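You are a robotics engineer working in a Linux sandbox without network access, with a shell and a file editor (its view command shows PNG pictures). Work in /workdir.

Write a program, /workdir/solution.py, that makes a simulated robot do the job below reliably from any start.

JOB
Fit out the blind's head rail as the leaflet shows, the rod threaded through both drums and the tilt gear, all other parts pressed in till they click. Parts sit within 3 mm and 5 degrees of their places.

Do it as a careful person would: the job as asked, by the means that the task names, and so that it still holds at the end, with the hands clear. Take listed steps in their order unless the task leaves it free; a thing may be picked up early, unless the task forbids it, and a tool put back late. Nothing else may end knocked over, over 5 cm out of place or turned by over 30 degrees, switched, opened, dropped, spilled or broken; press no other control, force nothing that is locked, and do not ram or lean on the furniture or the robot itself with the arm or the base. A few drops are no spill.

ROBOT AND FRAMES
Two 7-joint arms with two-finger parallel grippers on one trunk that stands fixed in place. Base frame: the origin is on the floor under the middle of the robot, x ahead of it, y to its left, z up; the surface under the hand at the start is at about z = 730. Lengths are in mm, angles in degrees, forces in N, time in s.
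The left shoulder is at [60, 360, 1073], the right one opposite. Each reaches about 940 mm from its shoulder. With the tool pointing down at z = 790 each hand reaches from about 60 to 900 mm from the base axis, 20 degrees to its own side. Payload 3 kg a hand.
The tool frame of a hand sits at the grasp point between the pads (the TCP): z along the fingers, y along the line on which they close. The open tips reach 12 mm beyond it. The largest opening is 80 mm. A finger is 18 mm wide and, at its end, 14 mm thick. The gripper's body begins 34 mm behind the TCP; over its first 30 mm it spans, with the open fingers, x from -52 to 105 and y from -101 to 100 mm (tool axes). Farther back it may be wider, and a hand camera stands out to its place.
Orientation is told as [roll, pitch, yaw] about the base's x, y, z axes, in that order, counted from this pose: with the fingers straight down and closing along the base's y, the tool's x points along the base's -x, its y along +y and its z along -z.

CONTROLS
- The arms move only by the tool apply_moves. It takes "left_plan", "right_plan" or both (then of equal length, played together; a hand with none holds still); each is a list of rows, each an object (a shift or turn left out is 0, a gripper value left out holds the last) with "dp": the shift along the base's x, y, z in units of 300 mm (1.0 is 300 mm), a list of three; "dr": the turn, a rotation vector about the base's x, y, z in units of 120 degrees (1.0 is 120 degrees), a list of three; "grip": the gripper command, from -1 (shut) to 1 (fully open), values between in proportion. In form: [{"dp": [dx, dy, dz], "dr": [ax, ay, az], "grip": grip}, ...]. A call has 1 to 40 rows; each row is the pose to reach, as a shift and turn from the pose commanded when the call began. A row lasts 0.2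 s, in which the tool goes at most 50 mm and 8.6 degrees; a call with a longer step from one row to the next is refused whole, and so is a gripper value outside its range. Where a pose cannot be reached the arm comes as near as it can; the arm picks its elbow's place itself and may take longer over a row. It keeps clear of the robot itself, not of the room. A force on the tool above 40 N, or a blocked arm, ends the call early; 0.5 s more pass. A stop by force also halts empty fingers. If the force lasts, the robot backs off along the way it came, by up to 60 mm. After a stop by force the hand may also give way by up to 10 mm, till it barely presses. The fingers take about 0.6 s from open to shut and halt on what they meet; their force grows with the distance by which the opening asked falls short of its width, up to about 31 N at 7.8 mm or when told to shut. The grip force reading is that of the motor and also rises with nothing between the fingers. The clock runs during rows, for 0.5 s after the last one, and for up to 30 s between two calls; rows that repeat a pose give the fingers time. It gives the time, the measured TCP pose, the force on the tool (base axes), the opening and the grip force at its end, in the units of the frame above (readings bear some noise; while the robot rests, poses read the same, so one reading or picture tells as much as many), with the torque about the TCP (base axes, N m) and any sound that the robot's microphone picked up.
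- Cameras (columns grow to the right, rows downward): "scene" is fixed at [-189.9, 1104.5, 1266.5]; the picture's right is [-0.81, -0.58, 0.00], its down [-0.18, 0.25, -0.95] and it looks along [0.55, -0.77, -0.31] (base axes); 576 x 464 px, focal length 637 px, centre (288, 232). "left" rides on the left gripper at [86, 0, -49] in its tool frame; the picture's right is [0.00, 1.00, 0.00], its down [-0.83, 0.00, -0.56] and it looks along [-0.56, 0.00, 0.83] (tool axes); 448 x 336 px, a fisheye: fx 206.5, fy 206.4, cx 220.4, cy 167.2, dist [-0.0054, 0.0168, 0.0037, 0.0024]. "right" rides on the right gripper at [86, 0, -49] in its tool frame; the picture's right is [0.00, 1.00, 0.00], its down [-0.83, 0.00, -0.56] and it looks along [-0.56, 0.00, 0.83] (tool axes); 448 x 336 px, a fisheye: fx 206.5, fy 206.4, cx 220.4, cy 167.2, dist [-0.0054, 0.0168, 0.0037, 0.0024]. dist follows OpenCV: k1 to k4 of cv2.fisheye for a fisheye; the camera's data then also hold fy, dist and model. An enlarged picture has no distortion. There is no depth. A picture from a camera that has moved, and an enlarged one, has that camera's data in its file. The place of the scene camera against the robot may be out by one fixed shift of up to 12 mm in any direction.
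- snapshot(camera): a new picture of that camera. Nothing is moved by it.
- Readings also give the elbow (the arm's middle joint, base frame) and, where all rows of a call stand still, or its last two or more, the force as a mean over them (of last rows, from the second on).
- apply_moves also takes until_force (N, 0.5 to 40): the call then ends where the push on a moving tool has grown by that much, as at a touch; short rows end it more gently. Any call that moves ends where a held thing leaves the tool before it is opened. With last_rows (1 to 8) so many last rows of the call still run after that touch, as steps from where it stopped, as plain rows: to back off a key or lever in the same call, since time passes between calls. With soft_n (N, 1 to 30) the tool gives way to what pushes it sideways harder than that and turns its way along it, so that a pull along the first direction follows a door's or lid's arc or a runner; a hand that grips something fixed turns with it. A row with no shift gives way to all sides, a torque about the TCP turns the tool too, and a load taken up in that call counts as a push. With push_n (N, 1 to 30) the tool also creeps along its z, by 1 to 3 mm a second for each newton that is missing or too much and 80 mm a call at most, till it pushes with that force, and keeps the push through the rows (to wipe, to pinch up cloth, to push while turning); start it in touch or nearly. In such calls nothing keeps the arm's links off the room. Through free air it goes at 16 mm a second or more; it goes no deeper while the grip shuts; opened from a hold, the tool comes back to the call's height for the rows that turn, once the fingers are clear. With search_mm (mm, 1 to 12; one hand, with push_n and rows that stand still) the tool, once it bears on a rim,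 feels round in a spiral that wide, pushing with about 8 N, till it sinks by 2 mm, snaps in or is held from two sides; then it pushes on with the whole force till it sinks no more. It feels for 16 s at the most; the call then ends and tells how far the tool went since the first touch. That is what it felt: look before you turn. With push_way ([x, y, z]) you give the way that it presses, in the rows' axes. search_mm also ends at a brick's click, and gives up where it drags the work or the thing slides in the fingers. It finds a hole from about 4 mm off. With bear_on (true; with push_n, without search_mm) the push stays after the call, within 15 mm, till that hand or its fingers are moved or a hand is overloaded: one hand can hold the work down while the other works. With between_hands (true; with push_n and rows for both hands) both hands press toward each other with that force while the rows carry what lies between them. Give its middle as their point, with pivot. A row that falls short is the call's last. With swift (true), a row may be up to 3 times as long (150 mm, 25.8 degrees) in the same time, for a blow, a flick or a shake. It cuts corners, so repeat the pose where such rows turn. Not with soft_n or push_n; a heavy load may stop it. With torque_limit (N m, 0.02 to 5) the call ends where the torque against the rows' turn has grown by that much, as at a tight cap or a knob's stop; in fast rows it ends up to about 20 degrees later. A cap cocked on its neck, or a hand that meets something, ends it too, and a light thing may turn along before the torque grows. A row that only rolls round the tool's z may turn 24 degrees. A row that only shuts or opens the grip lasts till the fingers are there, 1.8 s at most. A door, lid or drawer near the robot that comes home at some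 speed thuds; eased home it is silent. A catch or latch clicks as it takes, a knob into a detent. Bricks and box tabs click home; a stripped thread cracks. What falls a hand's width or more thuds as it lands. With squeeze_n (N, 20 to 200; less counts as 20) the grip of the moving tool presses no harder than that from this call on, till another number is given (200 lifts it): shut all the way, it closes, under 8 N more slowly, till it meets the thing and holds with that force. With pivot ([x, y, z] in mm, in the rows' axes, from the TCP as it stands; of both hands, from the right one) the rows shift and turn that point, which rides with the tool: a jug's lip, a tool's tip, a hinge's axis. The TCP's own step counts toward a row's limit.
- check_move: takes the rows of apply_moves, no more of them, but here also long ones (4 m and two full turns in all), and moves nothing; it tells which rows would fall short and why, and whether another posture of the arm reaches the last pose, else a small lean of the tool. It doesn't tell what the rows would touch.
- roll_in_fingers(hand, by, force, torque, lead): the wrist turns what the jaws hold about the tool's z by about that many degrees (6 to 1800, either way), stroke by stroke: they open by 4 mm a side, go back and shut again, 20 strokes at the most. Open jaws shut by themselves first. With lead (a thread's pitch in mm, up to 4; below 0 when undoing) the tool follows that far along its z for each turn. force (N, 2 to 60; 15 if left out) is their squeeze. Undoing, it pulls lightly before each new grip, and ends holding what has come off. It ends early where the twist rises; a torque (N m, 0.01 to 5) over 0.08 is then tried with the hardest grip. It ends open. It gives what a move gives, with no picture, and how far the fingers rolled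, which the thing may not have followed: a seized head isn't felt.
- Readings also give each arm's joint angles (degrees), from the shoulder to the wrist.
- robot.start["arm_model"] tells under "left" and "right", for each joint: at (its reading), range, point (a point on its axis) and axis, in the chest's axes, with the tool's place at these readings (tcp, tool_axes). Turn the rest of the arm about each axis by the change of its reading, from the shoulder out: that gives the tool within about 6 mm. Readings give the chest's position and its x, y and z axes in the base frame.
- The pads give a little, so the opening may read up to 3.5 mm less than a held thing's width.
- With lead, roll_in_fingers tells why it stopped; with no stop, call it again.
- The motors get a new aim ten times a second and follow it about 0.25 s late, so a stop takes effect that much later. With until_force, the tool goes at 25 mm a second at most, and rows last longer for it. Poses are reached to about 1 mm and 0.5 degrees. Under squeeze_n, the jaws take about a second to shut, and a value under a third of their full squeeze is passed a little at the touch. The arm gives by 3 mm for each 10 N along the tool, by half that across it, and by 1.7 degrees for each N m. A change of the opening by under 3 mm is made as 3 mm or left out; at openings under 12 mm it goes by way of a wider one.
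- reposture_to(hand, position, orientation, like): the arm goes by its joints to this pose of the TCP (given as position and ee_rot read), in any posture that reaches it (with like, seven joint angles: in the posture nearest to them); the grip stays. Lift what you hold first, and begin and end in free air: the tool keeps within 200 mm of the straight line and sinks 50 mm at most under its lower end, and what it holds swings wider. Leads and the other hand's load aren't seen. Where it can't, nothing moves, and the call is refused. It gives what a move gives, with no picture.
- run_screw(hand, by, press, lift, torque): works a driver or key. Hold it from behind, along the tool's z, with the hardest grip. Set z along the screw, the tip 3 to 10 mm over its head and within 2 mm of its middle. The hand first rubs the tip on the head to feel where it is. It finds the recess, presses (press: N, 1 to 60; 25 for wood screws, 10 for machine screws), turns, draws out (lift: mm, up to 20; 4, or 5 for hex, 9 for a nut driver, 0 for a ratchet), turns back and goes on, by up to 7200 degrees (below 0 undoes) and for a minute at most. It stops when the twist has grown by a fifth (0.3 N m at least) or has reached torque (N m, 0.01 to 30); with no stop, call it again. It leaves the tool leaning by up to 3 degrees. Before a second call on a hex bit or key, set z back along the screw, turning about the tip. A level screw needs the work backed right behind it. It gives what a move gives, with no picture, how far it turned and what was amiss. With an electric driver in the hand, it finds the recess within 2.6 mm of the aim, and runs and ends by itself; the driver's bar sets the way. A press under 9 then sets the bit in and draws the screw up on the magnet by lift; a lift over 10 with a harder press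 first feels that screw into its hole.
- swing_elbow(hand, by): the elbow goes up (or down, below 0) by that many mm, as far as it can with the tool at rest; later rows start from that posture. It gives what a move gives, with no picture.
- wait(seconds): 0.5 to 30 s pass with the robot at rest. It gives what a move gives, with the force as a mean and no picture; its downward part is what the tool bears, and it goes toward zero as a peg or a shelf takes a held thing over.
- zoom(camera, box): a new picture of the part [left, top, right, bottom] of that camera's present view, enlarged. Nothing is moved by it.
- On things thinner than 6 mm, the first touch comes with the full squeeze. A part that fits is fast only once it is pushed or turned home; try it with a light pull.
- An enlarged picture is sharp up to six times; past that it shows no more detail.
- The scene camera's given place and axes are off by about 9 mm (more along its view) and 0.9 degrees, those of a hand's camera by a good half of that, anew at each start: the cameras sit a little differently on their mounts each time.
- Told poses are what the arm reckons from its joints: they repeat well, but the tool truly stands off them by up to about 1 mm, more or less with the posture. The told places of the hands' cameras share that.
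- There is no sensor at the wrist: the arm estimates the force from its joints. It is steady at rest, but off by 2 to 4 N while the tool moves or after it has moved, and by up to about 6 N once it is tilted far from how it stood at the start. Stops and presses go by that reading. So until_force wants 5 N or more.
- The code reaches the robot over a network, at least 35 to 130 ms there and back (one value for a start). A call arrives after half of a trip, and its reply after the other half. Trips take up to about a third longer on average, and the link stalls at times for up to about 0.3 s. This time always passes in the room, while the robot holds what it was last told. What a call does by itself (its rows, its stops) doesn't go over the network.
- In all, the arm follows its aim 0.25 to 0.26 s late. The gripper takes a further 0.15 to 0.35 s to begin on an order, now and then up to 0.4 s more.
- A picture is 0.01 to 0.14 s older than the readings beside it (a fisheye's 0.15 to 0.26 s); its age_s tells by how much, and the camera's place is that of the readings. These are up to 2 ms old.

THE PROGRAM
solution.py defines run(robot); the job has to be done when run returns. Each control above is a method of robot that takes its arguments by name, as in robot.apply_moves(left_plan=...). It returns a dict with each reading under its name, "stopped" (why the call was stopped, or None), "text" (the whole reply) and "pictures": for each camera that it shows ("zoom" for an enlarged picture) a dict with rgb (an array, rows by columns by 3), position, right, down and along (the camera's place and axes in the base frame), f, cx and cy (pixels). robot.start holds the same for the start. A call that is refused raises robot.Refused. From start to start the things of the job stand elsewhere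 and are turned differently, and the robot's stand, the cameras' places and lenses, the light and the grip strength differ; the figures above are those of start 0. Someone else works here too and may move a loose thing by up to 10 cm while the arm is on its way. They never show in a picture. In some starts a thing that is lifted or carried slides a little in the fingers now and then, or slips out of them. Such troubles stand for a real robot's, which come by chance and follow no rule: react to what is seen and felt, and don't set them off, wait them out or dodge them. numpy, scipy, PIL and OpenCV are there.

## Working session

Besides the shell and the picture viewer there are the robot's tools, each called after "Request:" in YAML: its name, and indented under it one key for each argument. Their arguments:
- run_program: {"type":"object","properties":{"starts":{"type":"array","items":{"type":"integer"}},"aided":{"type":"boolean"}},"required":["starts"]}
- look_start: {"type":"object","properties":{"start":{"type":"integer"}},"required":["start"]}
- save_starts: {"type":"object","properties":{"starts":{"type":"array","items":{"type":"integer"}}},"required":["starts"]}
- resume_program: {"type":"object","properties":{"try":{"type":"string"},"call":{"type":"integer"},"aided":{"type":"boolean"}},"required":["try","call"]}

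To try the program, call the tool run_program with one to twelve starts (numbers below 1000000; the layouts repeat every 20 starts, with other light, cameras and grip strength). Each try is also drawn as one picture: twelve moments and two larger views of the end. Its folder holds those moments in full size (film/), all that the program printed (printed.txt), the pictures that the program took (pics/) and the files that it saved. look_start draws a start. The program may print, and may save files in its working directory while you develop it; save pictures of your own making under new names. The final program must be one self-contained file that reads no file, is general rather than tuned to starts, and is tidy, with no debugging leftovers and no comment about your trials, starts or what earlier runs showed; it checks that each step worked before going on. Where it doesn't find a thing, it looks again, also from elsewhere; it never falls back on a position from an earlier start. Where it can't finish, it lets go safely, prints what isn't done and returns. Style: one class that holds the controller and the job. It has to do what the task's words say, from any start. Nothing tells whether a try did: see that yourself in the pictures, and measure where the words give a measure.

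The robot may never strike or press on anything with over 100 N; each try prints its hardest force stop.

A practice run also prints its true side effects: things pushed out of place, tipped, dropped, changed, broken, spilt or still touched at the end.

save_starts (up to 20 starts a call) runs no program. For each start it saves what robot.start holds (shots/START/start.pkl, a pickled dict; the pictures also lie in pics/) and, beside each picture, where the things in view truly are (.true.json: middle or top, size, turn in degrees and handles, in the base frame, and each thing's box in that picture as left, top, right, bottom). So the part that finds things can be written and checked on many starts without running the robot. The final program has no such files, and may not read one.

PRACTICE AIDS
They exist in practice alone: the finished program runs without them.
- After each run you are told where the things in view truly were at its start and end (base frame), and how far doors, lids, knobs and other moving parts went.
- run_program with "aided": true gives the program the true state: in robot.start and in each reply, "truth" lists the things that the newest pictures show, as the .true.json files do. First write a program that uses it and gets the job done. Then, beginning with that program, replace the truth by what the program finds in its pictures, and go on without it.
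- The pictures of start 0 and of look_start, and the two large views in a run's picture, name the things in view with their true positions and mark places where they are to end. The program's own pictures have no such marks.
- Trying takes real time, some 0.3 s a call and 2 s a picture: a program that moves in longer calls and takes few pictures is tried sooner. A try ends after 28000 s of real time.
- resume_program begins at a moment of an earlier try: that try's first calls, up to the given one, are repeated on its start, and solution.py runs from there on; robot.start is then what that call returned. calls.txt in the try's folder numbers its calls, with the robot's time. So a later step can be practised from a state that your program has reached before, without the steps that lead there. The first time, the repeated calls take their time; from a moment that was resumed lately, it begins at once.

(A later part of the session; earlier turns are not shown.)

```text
start 14: the program ran to its end; ended at 30 s after 35 calls; force stops 0; side effects: none; picture: runs/008_start14/film.png
truly, at the start (base frame, mm): tape drum middle [498.0, -168.0, 766.0], turned -90.0 degrees; tape drum middle [498.0, -253.0, 766.0], turned -90.0 degrees; tilt rod middle [591.0, -33.0, 769.0], turned -90.0 degrees; cord lock middle [512.0, -357.0, 756.0], turned -28.0 degrees; end plug middle [580.0, 307.0, 773.0], turned -90.0 degrees; drum cradle middle [507.0, 386.0, 762.0], turned -168.0 degrees; end plug middle [580.0, -373.0, 773.0], turned -90.0 degrees; drum cradle middle [491.0, 140.0, 769.0], turned 146.0 degrees; tilt gear middle [622.0, 255.0, 773.0], turned 100.0 degrees; centre brace middle [498.0, -13.0, 773.0], turned -90.0 degrees; head rail middle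 [390.0, 97.0, 768.0], turned -90.0 degrees; teal work board middle [470.0, -33.0, 751.0], turned -90.0 degrees; leaflet middle [779.0, -125.0, 863.0], turned -88.0 degrees
truly, at the end (base frame, mm): tape drum middle [498.0, -168.0, 766.0], turned -90.0 degrees; tape drum middle [498.0, -253.0, 766.0], turned -90.0 degrees; tilt rod middle [591.0, -33.0, 769.0], turned -90.0 degrees; cord lock middle [512.0, -357.0, 756.0], turned -28.0 degrees; end plug middle [580.0, 307.0, 773.0], turned -90.0 degrees; drum cradle middle [507.0, 386.0, 762.0], turned -168.0 degrees; end plug middle [580.0, -373.0, 773.0], turned -90.0 degrees; drum cradle middle [491.0, 140.0, 769.0], turned 146.0 degrees; tilt gear middle [622.0, 255.0, 773.0], turned 100.0 degrees; centre brace middle [498.0, -13.0, 773.0], turned -90.0 degrees; teal work board middle [470.0, -33.0, 751.0], turned -90.0 degrees; head rail middle [390.0, 97.0, 768.0], turned -90.0 degrees; leaflet middle [779.0, -125.0, 863.0], turned -88.0 degrees
e': [20.0, 50.0, 50.0], 'yaw': -90.0, 'tilt': 0, 'foot_top_z': [748.0, 798.0]}, {'name': 'teal work board', 'centre': [470.0, -33.0, 751.0], 'size': [800.0, 310.0, 42.0], 'yaw': -90.0, 'tilt': 0, 'foot_top_z': [730.0, 772.0]}, {'name': 'head rail', 'centre': [390.0, 97.0, 768.0], 'size': [460.0, 57.0, 40.0], 'yaw': -90.0, 'tilt': 0, 'foot_top_z': [748.0, 788.0]}, {'name': 'leaflet', 'centre': [779.0, -125.0, 863.0], 'size': [420.0, 193.0, 265.0], 'yaw': -88.0, 'tilt': 0, 'foot_top_z': [730.0, 995.0]}], 'pictures': {}}
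{'stopped': None, 'text': 'every row is in reach', 'every row is in reach': '', 'truth': [{'name': 'tape drum', 'centre': [498.0, -168.0, 766.0], 'size': [50.0, 34.0, 34.0], 'yaw': -90.0, 'tilt': 0, 'foot_top_z': [749.0, 783.0]}, {'name': 'tape drum', 'centre': [498.0, -253.0, 766.0], 'size': [50.0, 34.0, 34.0], 'yaw': -90.0, 'tilt': 0, 'foot_top_z': [749.0, 783.0]}, {'name': 'tilt rod', 'centre': [591.0, -33.0, 769.0], 'size': [418.0, 7.0, 7.0], 'yaw': -90.0, 'tilt': 15, 'foot_top_z': [765.0, 774.0]}, {'name': 'cord lock', 'centre': [512.0, -357.0, 756.0], 'size': [30.0, 50.0, 16.0], 'yaw': -28.0, 'tilt': 0, 'foot_top_z': [748.0, 764.0]}, {'name': 'end plug', 'centre': [580.0, 307.0, 773.0], 'size': [12.0, 50.0, 50.0], 'yaw': -90.0, 'tilt': 0, 'foot_top_z': [748.0, 798.0]}, {'name': 'drum cradle', 'centre': [507.0, 386.0, 762.0], 'size': [46.0, 50.0, 43.0], 'yaw': -168.0, 'tilt': 29, 'foot_top_z': [729.0, 795.0]}, {'name': 'end plug', 'centre': [580.0, -373.0, 773.0], 'size': [12.0, 50.0, 50.0], 'yaw': -90.0, 'tilt': 0, 'foot_top_z': [748.0, 798.0]}, {'name': 'drum cradle', 'centre': [491.0, 140.0, 769.0], 'size': [46.0, 50.0, 43.0], 'yaw': 146.0, 'tilt': 0, 'foot_top_z': [748.0, 791.0]}, {'name': 'tilt gear', 'centre': [622.0, 255.0, 773.0], 'size': [34.0, 50.0, 50.0], 'yaw': 100.0, 'tilt': 0, 'foot_top_z': [748.0, 798.0]}, {'name': 'centre brace', 'centre': [498.0, -13.0, 773.0], 'size': [20.0, 50.0, 50.0], 'yaw': -90.0, 'tilt': 0, 'foot_top_z': [748.0, 798.0]}, {'name': 'teal work board', 'centre': [470.0, -33.0, 751.0], 'size': [800.0, 310.0, 42.0], 'yaw': -90.0, 'tilt': 0, 'foot_top_z': [730.0, 772.0]}, {'name': 'head rail', 'centre': [390.0, 97.0, 768.0], 'size': [460.0, 57.0, 40.0], 'yaw': -90.0, 'tilt': 0, 'foot_top_z': [748.0, 788.0]}, {'name': 'leaflet', 'centre':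 [779.0, -125.0, 863.0], 'size': [420.0, 193.0, 265.0], 'yaw': -88.0, 'tilt': 0, 'foot_top_z': [730.0, 995.0]}], 'pictures': {}}
real 64.30487895011902 1798111769.2898185

start 16: the program ran to its end; ended at 29 s after 35 calls; force stops 0; side effects: none; picture: runs/008_start16/film.png
truly, at the start (base frame, mm): tape drum middle [498.0, -118.0, 766.0], turned -90.0 degrees; tape drum middle [498.0, -203.0, 766.0], turned -90.0 degrees; tilt rod middle [591.0, 17.0, 769.0], turned -90.0 degrees; cord lock middle [403.0, -171.0, 756.0], turned 166.0 degrees; end plug middle [580.0, 357.0, 773.0], turned -90.0 degrees; drum cradle middle [482.0, 105.0, 769.0], turned -30.0 degrees; end plug middle [580.0, -323.0, 773.0], turned -90.0 degrees; drum cradle middle [550.0, 466.0, 753.0], turned 73.0 degrees; tilt gear middle [654.0, 252.0, 755.0], turned 80.0 degrees; centre brace middle [498.0, 37.0, 773.0], turned -90.0 degrees; head rail middle [390.0, 147.0, 768.0], turned -90.0 degrees; teal work board middle [470.0, 17.0, 751.0], turned -90.0 degrees
truly, at the end (base frame, mm): tape drum middle [498.0, -118.0, 766.0], turned -90.0 degrees; tape drum middle [498.0, -203.0, 766.0], turned -90.0 degrees; tilt rod middle [591.0, 17.0, 769.0], turned -90.0 degrees; cord lock middle [403.0, -171.0, 756.0], turned 166.0 degrees; end plug middle [580.0, 357.0, 773.0], turned -90.0 degrees; drum cradle middle [482.0, 105.0, 769.0], turned -30.0 degrees; end plug middle [580.0, -323.0, 773.0], turned -90.0 degrees; drum cradle middle [550.0, 466.0, 753.0], turned 73.0 degrees; tilt gear middle [654.0, 252.0, 755.0], turned 80.0 degrees; centre brace middle [498.0, 37.0, 773.0], turned -90.0 degrees; teal work board middle [470.0, 17.0, 751.0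], turned -90.0 degrees; head rail middle [390.0, 147.0, 768.0], turned -90.0 degrees; leaflet middle [831.0, 59.0, 863.0], turned -82.0 degrees
.0], 'size': [20.0, 50.0, 50.0], 'yaw': -90.0, 'tilt': 0, 'foot_top_z': [748.0, 798.0]}, {'name': 'teal work board', 'centre': [470.0, 17.0, 751.0], 'size': [800.0, 310.0, 42.0], 'yaw': -90.0, 'tilt': 0, 'foot_top_z': [730.0, 772.0]}, {'name': 'head rail', 'centre': [390.0, 147.0, 768.0], 'size': [460.0, 57.0, 40.0], 'yaw': -90.0, 'tilt': 0, 'foot_top_z': [748.0, 788.0]}, {'name': 'leaflet', 'centre': [831.0, 59.0, 863.0], 'size': [420.0, 193.0, 265.0], 'yaw': -82.0, 'tilt': 0, 'foot_top_z': [730.0, 995.0]}], 'pictures': {}}
{'stopped': None, 'text': 'every row is in reach', 'every row is in reach': '', 'truth': [{'name': 'tape drum', 'centre': [498.0, -118.0, 766.0], 'size': [50.0, 34.0, 34.0], 'yaw': -90.0, 'tilt': 0, 'foot_top_z': [749.0, 783.0]}, {'name': 'tape drum', 'centre': [498.0, -203.0, 766.0], 'size': [50.0, 34.0, 34.0], 'yaw': -90.0, 'tilt': 0, 'foot_top_z': [749.0, 783.0]}, {'name': 'tilt rod', 'centre': [591.0, 17.0, 769.0], 'size': [418.0, 7.0, 7.0], 'yaw': -90.0, 'tilt': 15, 'foot_top_z': [765.0, 774.0]}, {'name': 'cord lock', 'centre': [403.0, -171.0, 756.0], 'size': [30.0, 50.0, 16.0], 'yaw': 166.0, 'tilt': 0, 'foot_top_z': [748.0, 764.0]}, {'name': 'end plug', 'centre': [580.0, 357.0, 773.0], 'size': [12.0, 50.0, 50.0], 'yaw': -90.0, 'tilt': 0, 'foot_top_z': [748.0, 798.0]}, {'name': 'drum cradle', 'centre': [482.0, 105.0, 769.0], 'size': [46.0, 50.0, 43.0], 'yaw': -30.0, 'tilt': 0, 'foot_top_z': [748.0, 791.0]}, {'name': 'end plug', 'centre': [580.0, -323.0, 773.0], 'size': [12.0, 50.0, 50.0], 'yaw': -90.0, 'tilt': 0, 'foot_top_z': [748.0, 798.0]}, {'name': 'drum cradle', 'centre': [550.0, 466.0, 753.0], 'size':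 [46.0, 50.0, 43.0], 'yaw': 73.0, 'tilt': 90, 'foot_top_z': [730.0, 776.0]}, {'name': 'tilt gear', 'centre': [654.0, 252.0, 755.0], 'size': [34.0, 50.0, 50.0], 'yaw': 80.0, 'tilt': 0, 'foot_top_z': [730.0, 780.0]}, {'name': 'centre brace', 'centre': [498.0, 37.0, 773.0], 'size': [20.0, 50.0, 50.0], 'yaw': -90.0, 'tilt': 0, 'foot_top_z': [748.0, 798.0]}, {'name': 'teal work board', 'centre': [470.0, 17.0, 751.0], 'size': [800.0, 310.0, 42.0], 'yaw': -90.0, 'tilt': 0, 'foot_top_z': [730.0, 772.0]}, {'name': 'head rail', 'centre': [390.0, 147.0, 768.0], 'size': [460.0, 57.0, 40.0], 'yaw': -90.0, 'tilt': 0, 'foot_top_z': [748.0, 788.0]}, {'name': 'leaflet', 'centre': [831.0, 59.0, 863.0], 'size': [420.0, 193.0, 265.0], 'yaw': -82.0, 'tilt': 0, 'foot_top_z': [730.0, 995.0]}], 'pictures': {}}
real 69.01328229904175 1798111798.8175125

start 17: the program ran to its end; ended at 29 s after 35 calls; force stops 0; side effects: none; picture: runs/008_start17/film.png
truly, at the start (base frame, mm): tape drum middle [448.0, -168.0, 766.0], turned -90.0 degrees; tape drum middle [448.0, -253.0, 766.0], turned -90.0 degrees; tilt rod middle [541.0, -33.0, 769.0], turned -90.0 degrees; cord lock middle [432.0, -92.0, 756.0], turned 28.0 degrees; end plug middle [530.0, 307.0, 773.0], turned -90.0 degrees; drum cradle middle [454.0, 311.0, 769.0], turned -55.0 degrees; end plug middle [530.0, -373.0, 773.0], turned -90.0 degrees; drum cradle middle [427.0, 165.0, 769.0], turned 140.0 degrees; tilt gear middle [566.0, 261.0, 773.0], turned 74.0 degrees; centre brace middle [448.0, -13.0, 773.0], turned -90.0 degrees; head rail middle [340.0, 97.0, 768.0], turned -90.0 degrees; leaflet middle [792.0, 15.0, 863.0], turned -71.0 degrees; teal work board middle [420.0, -33.0, 751.0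], turned -90.0 degrees
truly, at the end (base frame, mm): tape drum middle [448.0, -168.0, 766.0], turned -90.0 degrees; tape drum middle [448.0, -253.0, 766.0], turned -90.0 degrees; tilt rod middle [541.0, -33.0, 769.0], turned -90.0 degrees; cord lock middle [432.0, -92.0, 756.0], turned 28.0 degrees; end plug middle [530.0, 307.0, 773.0], turned -90.0 degrees; drum cradle middle [454.0, 311.0, 769.0], turned -55.0 degrees; end plug middle [530.0, -373.0, 773.0], turned -90.0 degrees; drum cradle middle [427.0, 165.0, 769.0], turned 140.0 degrees; tilt gear middle [566.0, 261.0, 773.0], turned 74.0 degrees; centre brace middle [448.0, -13.0, 773.0], turned -90.0 degrees; teal work board middle [420.0, -33.0, 751.0], turned -90.0 degrees; head rail middle [340.0, 97.0, 768.0], turned -90.0 degrees; leaflet middle [792.0, 15.0, 863.0], turned -71.0 degrees
3.0], 'size': [20.0, 50.0, 50.0], 'yaw': -90.0, 'tilt': 0, 'foot_top_z': [748.0, 798.0]}, {'name': 'teal work board', 'centre': [420.0, -33.0, 751.0], 'size': [800.0, 310.0, 42.0], 'yaw': -90.0, 'tilt': 0, 'foot_top_z': [730.0, 772.0]}, {'name': 'head rail', 'centre': [340.0, 97.0, 768.0], 'size': [460.0, 57.0, 40.0], 'yaw': -90.0, 'tilt': 0, 'foot_top_z': [748.0, 788.0]}, {'name': 'leaflet', 'centre': [792.0, 15.0, 863.0], 'size': [420.0, 193.0, 265.0], 'yaw': -71.0, 'tilt': 0, 'foot_top_z': [730.0, 995.0]}], 'pictures': {}}
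{'stopped': None, 'text': 'every row is in reach', 'every row is in reach': '', 'truth': [{'name': 'tape drum', 'centre': [448.0, -168.0, 766.0], 'size': [50.0, 34.0, 34.0], 'yaw': -90.0, 'tilt': 0, 'foot_top_z': [749.0, 783.0]}, {'name': 'tape drum', 'centre': [448.0, -253.0, 766.0], 'size': [50.0, 34.0, 34.0], 'yaw': -90.0, 'tilt': 0, 'foot_top_z': [749.0, 783.0]}, {'name': 'tilt rod', 'centre': [541.0, -33.0, 769.0], 'size': [418.0, 7.0, 7.0], 'yaw': -90.0, 'tilt': 15, 'foot_top_z': [765.0, 774.0]}, {'name': 'cord lock', 'centre': [432.0, -92.0, 756.0], 'size': [30.0, 50.0, 16.0], 'yaw': 28.0, 'tilt': 0, 'foot_top_z': [748.0, 764.0]}, {'name': 'end plug', 'centre': [530.0, 307.0, 773.0], 'size': [12.0, 50.0, 50.0], 'yaw': -90.0, 'tilt': 0, 'foot_top_z': [748.0, 798.0]}, {'name': 'drum cradle', 'centre': [454.0, 311.0, 769.0], 'size': [46.0, 50.0, 43.0], 'yaw': -55.0, 'tilt': 0, 'foot_top_z': [748.0, 791.0]}, {'name': 'end plug', 'centre': [530.0, -373.0, 773.0], 'size': [12.0, 50.0, 50.0], 'yaw': -90.0, 'tilt': 0, 'foot_top_z': [748.0, 798.0]}, {'name': 'drum cradle', 'centre': [427.0, 165.0, 769.0], 'size': [46.0, 50.0, 43.0], 'yaw': 140.0, 'tilt': 0, 'foot_top_z': [748.0, 791.0]}, {'name': 'tilt gear', 'centre': [566.0, 261.0, 773.0], 'size': [34.0, 50.0, 50.0], 'yaw': 74.0, 'tilt': 0, 'foot_top_z': [748.0, 798.0]}, {'name': 'centre brace', 'centre': [448.0, -13.0, 773.0], 'size': [20.0, 50.0, 50.0], 'yaw': -90.0, 'tilt': 0, 'foot_top_z': [748.0, 798.0]}, {'name': 'teal work board', 'centre': [420.0, -33.0, 751.0], 'size': [800.0, 310.0, 42.0], 'yaw': -90.0, 'tilt': 0, 'foot_top_z': [730.0, 772.0]}, {'name': 'head rail', 'centre': [340.0, 97.0, 768.0], 'size': [460.0, 57.0, 40.0], 'yaw': -90.0, 'tilt': 0, 'foot_top_z': [748.0, 788.0]}, {'name': 'leaflet', 'centre':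 [792.0, 15.0, 863.0], 'size': [420.0, 193.0, 265.0], 'yaw': -71.0, 'tilt': 0, 'foot_top_z': [730.0, 995.0]}], 'pictures': {}}
real 67.6414315700531 1798111800.6933286

start 18: the program ran to its end; ended at 28 s after 35 calls; force stops 0; side effects: none; picture: runs/008_start18/film.png
truly, at the start (base frame, mm): tape drum middle [448.0, -68.0, 766.0], turned -90.0 degrees; tape drum middle [448.0, -153.0, 766.0], turned -90.0 degrees; tilt rod middle [541.0, 67.0, 769.0], turned -90.0 degrees; cord lock middle [455.0, 206.0, 756.0], turned 131.0 degrees; end plug middle [530.0, 407.0, 773.0], turned -90.0 degrees; drum cradle middle [470.0, 324.0, 769.0], turned -23.0 degrees; end plug middle [530.0, -273.0, 773.0], turned -90.0 degrees; drum cradle middle [390.0, -122.0, 769.0], turned -167.0 degrees; tilt gear middle [605.0, 59.0, 755.0], turned -35.0 degrees; centre brace middle [448.0, 87.0, 773.0], turned -90.0 degrees; head rail middle [340.0, 197.0, 768.0], turned -90.0 degrees; leaflet middle [793.0, 98.0, 863.0], turned -87.0 degrees; teal work board middle [420.0, 67.0, 751.0], turned -90.0 degrees
truly, at the end (base frame, mm): tape drum middle [448.0, -68.0, 766.0], turned -90.0 degrees; tape drum middle [448.0, -153.0, 766.0], turned -90.0 degrees; tilt rod middle [541.0, 67.0, 769.0], turned -90.0 degrees; cord lock middle [455.0, 206.0, 756.0], turned 131.0 degrees; end plug middle [530.0, 407.0, 773.0], turned -90.0 degrees; drum cradle middle [470.0, 324.0, 769.0], turned -23.0 degrees; end plug middle [530.0, -273.0, 773.0], turned -90.0 degrees; drum cradle middle [390.0, -122.0, 769.0], turned -167.0 degrees; tilt gear middle [605.0, 59.0, 755.0], turned -35.0 degrees; centre brace middle [448.0, 87.0, 773.0], turned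 -90.0 degrees; teal work board middle [420.0, 67.0, 751.0], turned -90.0 degrees; head rail middle [340.0, 197.0, 768.0], turned -90.0 degrees; leaflet middle [793.0, 98.0, 863.0], turned -87.0 degrees
.0], 'size': [20.0, 50.0, 50.0], 'yaw': -90.0, 'tilt': 0, 'foot_top_z': [748.0, 798.0]}, {'name': 'teal work board', 'centre': [420.0, 67.0, 751.0], 'size': [800.0, 310.0, 42.0], 'yaw': -90.0, 'tilt': 0, 'foot_top_z': [730.0, 772.0]}, {'name': 'head rail', 'centre': [340.0, 197.0, 768.0], 'size': [460.0, 57.0, 40.0], 'yaw': -90.0, 'tilt': 0, 'foot_top_z': [748.0, 788.0]}, {'name': 'leaflet', 'centre': [793.0, 98.0, 863.0], 'size': [420.0, 193.0, 265.0], 'yaw': -87.0, 'tilt': 0, 'foot_top_z': [730.0, 995.0]}], 'pictures': {}}
{'stopped': None, 'text': 'every row is in reach', 'every row is in reach': '', 'truth': [{'name': 'tape drum', 'centre': [448.0, -68.0, 766.0], 'size': [50.0, 34.0, 34.0], 'yaw': -90.0, 'tilt': 0, 'foot_top_z': [749.0, 783.0]}, {'name': 'tape drum', 'centre': [448.0, -153.0, 766.0], 'size': [50.0, 34.0, 34.0], 'yaw': -90.0, 'tilt': 0, 'foot_top_z': [749.0, 783.0]}, {'name': 'tilt rod', 'centre': [541.0, 67.0, 769.0], 'size': [418.0, 7.0, 7.0], 'yaw': -90.0, 'tilt': 15, 'foot_top_z': [765.0, 774.0]}, {'name': 'cord lock', 'centre': [455.0, 206.0, 756.0], 'size': [30.0, 50.0, 16.0], 'yaw': 131.0, 'tilt': 0, 'foot_top_z': [748.0, 764.0]}, {'name': 'end plug', 'centre': [530.0, 407.0, 773.0], 'size': [12.0, 50.0, 50.0], 'yaw': -90.0, 'tilt': 0, 'foot_top_z': [748.0, 798.0]}, {'name': 'drum cradle', 'centre': [470.0, 324.0, 769.0], 'size': [46.0, 50.0, 43.0], 'yaw': -23.0, 'tilt': 0, 'foot_top_z': [748.0, 791.0]}, {'name': 'end plug', 'centre': [530.0, -273.0, 773.0], 'size': [12.0, 50.0, 50.0], 'yaw': -90.0, 'tilt': 0, 'foot_top_z': [748.0, 798.0]}, {'name':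 'drum cradle', 'centre': [390.0, -122.0, 769.0], 'size': [46.0, 50.0, 43.0], 'yaw': -167.0, 'tilt': 0, 'foot_top_z': [748.0, 791.0]}, {'name': 'tilt gear', 'centre': [605.0, 59.0, 755.0], 'size': [34.0, 50.0, 50.0], 'yaw': -35.0, 'tilt': 0, 'foot_top_z': [730.0, 780.0]}, {'name': 'centre brace', 'centre': [448.0, 87.0, 773.0], 'size': [20.0, 50.0, 50.0], 'yaw': -90.0, 'tilt': 0, 'foot_top_z': [748.0, 798.0]}, {'name': 'teal work board', 'centre': [420.0, 67.0, 751.0], 'size': [800.0, 310.0, 42.0], 'yaw': -90.0, 'tilt': 0, 'foot_top_z': [730.0, 772.0]}, {'name': 'head rail', 'centre': [340.0, 197.0, 768.0], 'size': [460.0, 57.0, 40.0], 'yaw': -90.0, 'tilt': 0, 'foot_top_z': [748.0, 788.0]}, {'name': 'leaflet', 'centre': [793.0, 98.0, 863.0], 'size': [420.0, 193.0, 265.0], 'yaw': -87.0, 'tilt': 0, 'foot_top_z': [730.0, 995.0]}], 'pictures': {}}
real 68.84682059288025 1798111795.9852705
```

```bash
cd /workdir; ls; ls dev runs; cat dev/base.py; cat dev/ortho.py; cat solution.py | head -150
```

```text
dev
pics
runs
shots
solution.py
start0
dev:
b.py
base.py
base2.py
mont.py
ortho.py

runs:
002_start1
003_start0
004_start0
005_start0
006_start0
007_start0
008_start1
008_start10
008_start13
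008_start14
008_start16
008_start17
008_start18
008_start3
008_start4
008_start5
008_start7
008_start9
import numpy as np, cv2, time, pickle
from scipy.spatial.transform import Rotation as Rot
from PIL import Image
R0=np.diag([-1.,1.,-1.])
def rpy(r,p,y): return Rot.from_euler('xyz',[r,p,y],degrees=True)
class X:
    def __init__(s,robot):
        s.r=robot; s.last=robot.start
        s.cmd={h:[np.array(robot.start[h+'_position'],float),Rot.from_euler('xyz',robot.start[h+'_ee_rot'],degrees=True)] for h in('left','right')}
        s.n=0
    def go(s,h,p,rot=None,grip=None,step=40,astep=8,hold=1,**kw):
        p0,r0=s.cmd[h]; p=np.array(p,float); rot=r0 if rot is None else rot
        rv=(rot*r0.inv()).as_rotvec(degrees=True)
        n=int(max(1,np.ceil(np.linalg.norm(p-p0)/step),np.ceil(np.linalg.norm(rv)/astep)))
        rows=[dict(dp=((p-p0)*k/n/300).tolist(),dr=(rv*k/n/120).tolist()) for k in range(1,n+1)]
        if grip is not None:
            for r in rows: r['grip']=grip
        rows+= [rows[-1]]*hold
        t=time.time()
        o=s.r.apply_moves(**{h+'_plan':rows},**kw)
        s.last=o; s.cmd[h]=[p,rot]
        print('go',h,p,'->',o[h+'_position'],o[h+'_ee_rot'],o[h+'_wrist_force'],o['stopped'],list(o.get('pictures',{})),'t',o['t'],'real',round(time.time()-t,1))
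        return o
    def save(s,pic,name):
        Image.fromarray(np.asarray(pic['rgb'],np.uint8)).save(name+'.png'); pickle.dump(pic,open(name+'.pkl','wb'))
    def snap(s,c,name):
        o=s.r.snapshot(camera=c); s.save(o['pictures'][c],name); return o
    def zoom(s,c,box,name):
        o=s.r.zoom(camera=c,box=box); p=o['pictures']['zoom']; s.save(p,name)
        return o
    def campose(s,h):
        p,r=s.cmd[h]; R=r.as_matrix()@R0
        return p+R@np.array([86,0,-49.]), R@np.array([0,1,0.]), R@np.array([-.827,0,-.562]), R@np.array([-.562,0,.827])
    def zoom_at(s,h,P,half,name):
        c,ri,do,al=s.campose(h); d=np.array(P,float)-c
        x,y,z=d@ri,d@do,d@al; r=np.hypot(x,y); th=np.arctan2(r,z); th=th*(1-.0054*th**2+.0168*th**4)
        u,v=220.4+206.5*th*x/max(r,1e-9),167.2+206.5*th*y/max(r,1e-9)
        b=[int(max(0,u-half)),int(max(0,v-half)),int(min(448,u+half)),int(min(336,v+half))]
        o=s.r.zoom(camera=h,box=b); s.save(o['pictures']['zoom'],name); return o
    def look(s,h,P,dist,az,el,roll=0):
        """camera at dist from P, looking along azimuth az, down by el"""
        rot=rpy(0,el-55.8,az); a,e=np.radians(az),np.radians(el)
        c=np.array(P,float)-dist*np.array([np.cos(a)*np.cos(e),np.sin(a)*np.cos(e),-np.sin(e)])
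        p=c-rot.as_matrix()@R0@np.array([86,0,-49.])
        return s.go(h,p,rot,hold=2)
    def cam_to(s,h,c,az,el):
        rot=rpy(0,el-55.8,az)
        return s.go(h,np.array(c,float)-rot.as_matrix()@R0@np.array([86,0,-49.]),rot,hold=2)
import numpy as np, cv2, pickle
def proj(pic,P):
    d=np.asarray(P,float)-pic['position']
    x,y,z=d@pic['right'],d@pic['down'],d@pic['along']
    if 'dist' in pic:
        r=np.hypot(x,y); th=np.arctan2(r,z); k=pic['dist']
        t=th*(1+k[0]*th**2+k[1]*th**4+k[2]*th**6+k[3]*th**8)/np.maximum(r,1e-9)
        return np.stack([pic['cx']+pic['f']*t*x,pic['cy']+pic['fy']*t*y],-1)
    return np.stack([pic['cx']+pic['f']*x/z,pic['cy']+pic['f']*y/z],-1)
def ortho(pic,o,u,v,ur,vr,s,grid=10):
    U,V=np.meshgrid(np.arange(ur[0],ur[1],1/s),np.arange(vr[0],vr[1],1/s))
    P=np.array(o,float)+U[...,None]*np.array(u,float)+V[...,None]*np.array(v,float)
    q=proj(pic,P).astype(np.float32)-0.5
    im=cv2.remap(np.asarray(pic['rgb'],np.uint8),q[...,0],q[...,1],cv2.INTER_CUBIC)
    if grid:
        for a in range(int(np.ceil(ur[0]/grid))*grid,int(ur[1]),grid):
            X=int(round((a-ur[0])*s)); cv2.line(im,(X,0),(X,8),(255,0,255),1); cv2.putText(im,str(a),(X-10,20),0,.35,(255,0,255))
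        for a in range(int(np.ceil(vr[0]/grid))*grid,int(vr[1]),grid):
            Y=int(round((a-vr[0])*s)); cv2.line(im,(0,Y),(8,Y),(255,0,255),1); cv2.putText(im,str(a),(10,Y+3),0,.35,(255,0,255))
    return im
import numpy as np, cv2, time, pickle
from scipy.spatial.transform import Rotation as Rot
from PIL import Image
R0=np.diag([-1.,1.,-1.])
def rpy(r,p,y): return Rot.from_euler('xyz',[r,p,y],degrees=True)
class X:
    def __init__(s,robot):
        s.r=robot; s.last=robot.start
        s.cmd={h:[np.array(robot.start[h+'_position'],float),Rot.from_euler('xyz',robot.start[h+'_ee_rot'],degrees=True)] for h in('left','right')}
        s.n=0
    def go(s,h,p,rot=None,grip=None,step=40,astep=8,hold=1,**kw):
        p0,r0=s.cmd[h]; p=np.array(p,float); rot=r0 if rot is None else rot
        rv=(rot*r0.inv()).as_rotvec(degrees=True)
        n=int(max(1,np.ceil(np.linalg.norm(p-p0)/step),np.ceil(np.linalg.norm(rv)/astep)))
        rows=[dict(dp=((p-p0)*k/n/300).tolist(),dr=(rv*k/n/120).tolist()) for k in range(1,n+1)]
        if grip is not None:
            for r in rows: r['grip']=grip
        rows+= [rows[-1]]*hold
        t=time.time()
        o=s.r.apply_moves(**{h+'_plan':rows},**kw)
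        s.last=o; s.cmd[h]=[p,rot]
        print('go',h,p,'->',o[h+'_position'],o[h+'_ee_rot'],o[h+'_wrist_force'],o['stopped'],list(o.get('pictures',{})),'t',o['t'],'real',round(time.time()-t,1))
        return o
    def save(s,pic,name):
        Image.fromarray(np.asarray(pic['rgb'],np.uint8)).save(name+'.png'); pickle.dump(pic,open(name+'.pkl','wb'))
    def snap(s,c,name):
        o=s.r.snapshot(camera=c); s.save(o['pictures'][c],name); return o
    def zoom(s,c,box,name):
        o=s.r.zoom(camera=c,box=box); p=o['pictures']['zoom']; s.save(p,name)
        return o
    def campose(s,h):
        p,r=s.cmd[h]; R=r.as_matrix()@R0
        return p+R@np.array([86,0,-49.]), R@np.array([0,1,0.]), R@np.array([-.827,0,-.562]), R@np.array([-.562,0,.827])
    def zoom_at(s,h,P,half,name):
        c,ri,do,al=s.campose(h); d=np.array(P,float)-c
        x,y,z=d@ri,d@do,d@al; r=np.hypot(x,y); th=np.arctan2(r,z); th=th*(1-.0054*th**2+.0168*th**4)
        u,v=220.4+206.5*th*x/max(r,1e-9),167.2+206.5*th*y/max(r,1e-9)
        b=[int(max(0,u-half)),int(max(0,v-half)),int(min(448,u+half)),int(min(336,v+half))]
        o=s.r.zoom(camera=h,box=b); s.save(o['pictures']['zoom'],name); return o
    def look(s,h,P,dist,az,el,roll=0):
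        """camera at dist from P, looking along azimuth az, down by el"""
        rot=rpy(0,el-55.8,az); a,e=np.radians(az),np.radians(el)
        c=np.array(P,float)-dist*np.array([np.cos(a)*np.cos(e),np.sin(a)*np.cos(e),-np.sin(e)])
        p=c-rot.as_matrix()@R0@np.array([86,0,-49.])
        return s.go(h,p,rot,hold=2)
    def cam_to(s,h,c,az,el):
        rot=rpy(0,el-55.8,az)
        return s.go(h,np.array(c,float)-rot.as_matrix()@R0@np.array([86,0,-49.]),rot,hold=2)
class Y(X):
    def rep(s,h,o,tag):
        extra=[l for l in o['text'].split('\n') if not l.startswith(('t:','left_','right_','chest','left j','right j'))]
        print(f"{tag:10s} t{o['t']} p{o[h+'_position']} r{o[h+'_ee_rot']} F{o[h+'_wrist_force']} T{o[h+'_wrist_torque']} o{o[h+'_opening']} g{o[h+'_grip_force']}",(o['stopped'] or '')[:70],[e for e in extra if not e.startswith('stop')] or '')
    keys={'stopped', 'text', 't', 'left_position', 'left_ee_rot', 'left_wrist_force', 'left_wrist_torque', 'left_opening', 'left_grip_force', 'left_joint angles', 'left_elbow', 'right_position', 'right_ee_rot', 'right_wrist_force', 'right_wrist_torque', 'right_opening', 'right_grip_force', 'right_joint angles', 'right_elbow', "right joints allow a turn about the tool's z of","left joints allow a turn about the tool's z of", 'chest position', 'chest axes', 'truth', 'pictures'}
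    def meas(s,h): return np.array(s.last[h+'_position'],float),Rot.from_euler('xyz',s.last[h+'_ee_rot'],degrees=True)
    def go(s,h,p=None,rot=None,w=None,step=40,astep=8,hold=1,tag='go',**kw):
        p0,r0=s.cmd[h]; p=p0 if p is None else np.array(p,float); rot=r0 if rot is None else rot
        rv=(rot*r0.inv()).as_rotvec(degrees=True)
        n=int(max(1,np.ceil(np.linalg.norm(p-p0)/step),np.ceil(np.linalg.norm(rv)/astep)))
        rows=[dict(dp=((p-p0)*k/n/300).tolist(),dr=(rv*k/n/120).tolist()) for k in range(1,n+1)]
        if w is not None:
            for r in rows: r['grip']=w/40-1
        rows+= [rows[-1]]*hold
        o=s.r.apply_moves(**{h+'_plan':rows},**kw)
        s.last=o; s.cmd[h]=[p,rot]
        if o['stopped'] or 'push_n' in kw: s.cmd[h]=[s.meas(h)[0],rot]
        s.rep(h,o,tag)
        return o
    def trim(s,h,p,rot):
        m,mr=s.meas(h); c,cr=s.cmd[h]
        s.go(h,c+np.array(p)-m,rot*mr.inv()*cr,tag='trim'); 
    def truth(s,c,names):
        o=s.r.snapshot(camera=c)
        print('   truth',[(t['name'],t['centre'],t['yaw'],t['tilt'],t['foot_top_z']) for t in o.get('truth',[]) if t['name'] in names])
    def part(s,h,name,src,yaw,zg,seat,zs,w,wopen,wrel):
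        print('=====',name)
        r=rpy(0,0,yaw)
        s.go(h,[src[0],src[1],860],r,w=wopen)
        s.go(h,[src[0],src[1],zg],step=20)
        s.trim(h,[src[0],src[1],zg],r)
        s.go(h,w=0,hold=3,tag='shut')
        s.go(h,[src[0],src[1],860],r,step=25)
        r=rpy(0,0,0)
        s.go(h,[seat[0],seat[1],860],r)
        s.go(h,[seat[0],seat[1],zs+45],r,step=20)
        s.trim(h,[seat[0],seat[1],zs+45],r)
        s.zoom(h,[140,176,300,336],name.replace(' ','_')+str(s.n)+'a')
        c=s.cmd[h][0]
        s.go(h,c-[0,0,50],step=5,until_force=8,tag='down')
        s.go(h,hold=9,push_n=25,tag='push')
        s.go(h,hold=2,tag='rest')
        s.zoom(h,[140,176,300,336],name.replace(' ','_')+str(s.n)+'b')
        s.go(h,w=wrel,hold=3,tag='open')
        s.go(h,[seat[0],seat[1],860],r,step=20)
        s.truth(h,[name,'head rail']); s.n+=1
def run(robot):
    x=Y(robot); t0=time.time(); data=[]; T={}
    def keep(o,key,h,tag):
        p=dict(o['pictures'][key]); p.update(hand=h,tag=tag,tcp=o.get(h+'_position'),rot=o.get(h+'_ee_rot'),opening=o.get(h+'_opening'),truth=o.get('truth'))
        p['rgb']=cv2.imencode('.png',np.asarray(p['rgb'],np.uint8))[1]; data.append(p)
        for t in o.get('truth') or []: T[(t['name'],tuple(t['centre']))]=t
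    x.save=lambda *a:None
    def both(tg):
        plans={}
        d={h:(np.array(p)-x.cmd[h][0],(r*x.cmd[h][1].inv()).as_rotvec(degrees=True)) for h,(p,r) in tg.items()}
        n=int(max(max(np.linalg.norm(a)/45,np.linalg.norm(b)/8) for a,b in d.values()))+1
        for h,(a,b) in d.items():
            plans[h+'_plan']=[dict(dp=(a*min(k,n)/n/300).tolist(),dr=(b*min(k,n)/n/120).tolist()) for k in range(1,n+3)]
            x.cmd[h]=[np.array(tg[h][0],float),tg[h][1]]
        o=robot.apply_moves(**plans); x.last=o
        for h in tg: x.rep(h,o,'both')
    def campose(c,az,el):
        rot=rpy(0,el-55.8,az); return np.array(c,float)-rot.as_matrix()@R0@np.array([86,0,-49.]),rot
    both(dict(left=campose([420,220,1130],0,80),right=campose([420,-220,1130],0,80)))
    for h in ('left','right'): keep(robot.snapshot(camera=h),h,h,'first')
    rod=[t for t in T.values() if t['name']=='tilt rod'][0]['centre']; bx,by=rod[0]-121,rod[1]
    both(dict(left=campose([bx+30,by+230,1130],0,70),right=campose([bx+30,by-190,1130],0,70)))
    for h in ('left','right'): keep(robot.snapshot(camera=h),h,h,'over')
    for t in list(T.values()):
        if t['name'] in('teal work board','head rail'): continue
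        h='left' if t['centre'][1]>by else 'right'
        half=dict(leaflet=130).get(t['name'],150 if t['name']=='tilt rod' else 38)
        keep(x.zoom_at(h,t['centre'],half,''),'zoom',h,t['name'])
    park=dict(left=([350,520,1050],rpy(0,0,0)),right=([350,-450,1050],rpy(0,0,0)))
    for h,dy in (('left',130),('right',-130)):
        P=np.array([bx-80,by+130+dy,755.]); other='right' if h=='left' else 'left'
        az0=np.degrees(np.arctan2(P[1]-(360 if h=='left' else -360),P[0]-60))
        for k,(az,el) in enumerate([(0,88),(az0-75,62),(az0+10,50),(az0+95,62)]):
            a,e=np.radians(az),np.radians(el)
            tg={h:campose(P-210*np.array([np.cos(a)*np.cos(e),np.sin(a)*np.cos(e),-np.sin(e)]),az,el)}
            if k==0: tg[other]=park[other]
            both(tg)
            keep(x.zoom_at(h,P,100,''),'zoom',h,'cal')
    pickle.dump(dict(pics=data,truth=list(T.values())),open('data.pkl','wb'))
    print(robot.check_move(left_plan=[dict(dp=[0,0,0]),dict(dp=[1,-2,0])]))
    print(robot.check_move(right_plan=[dict(dp=[0,0,.1]),dict(dp=[0,0,.2],dr=[0,0,-.5])]))
    print('real',time.time()-t0,t0)
```

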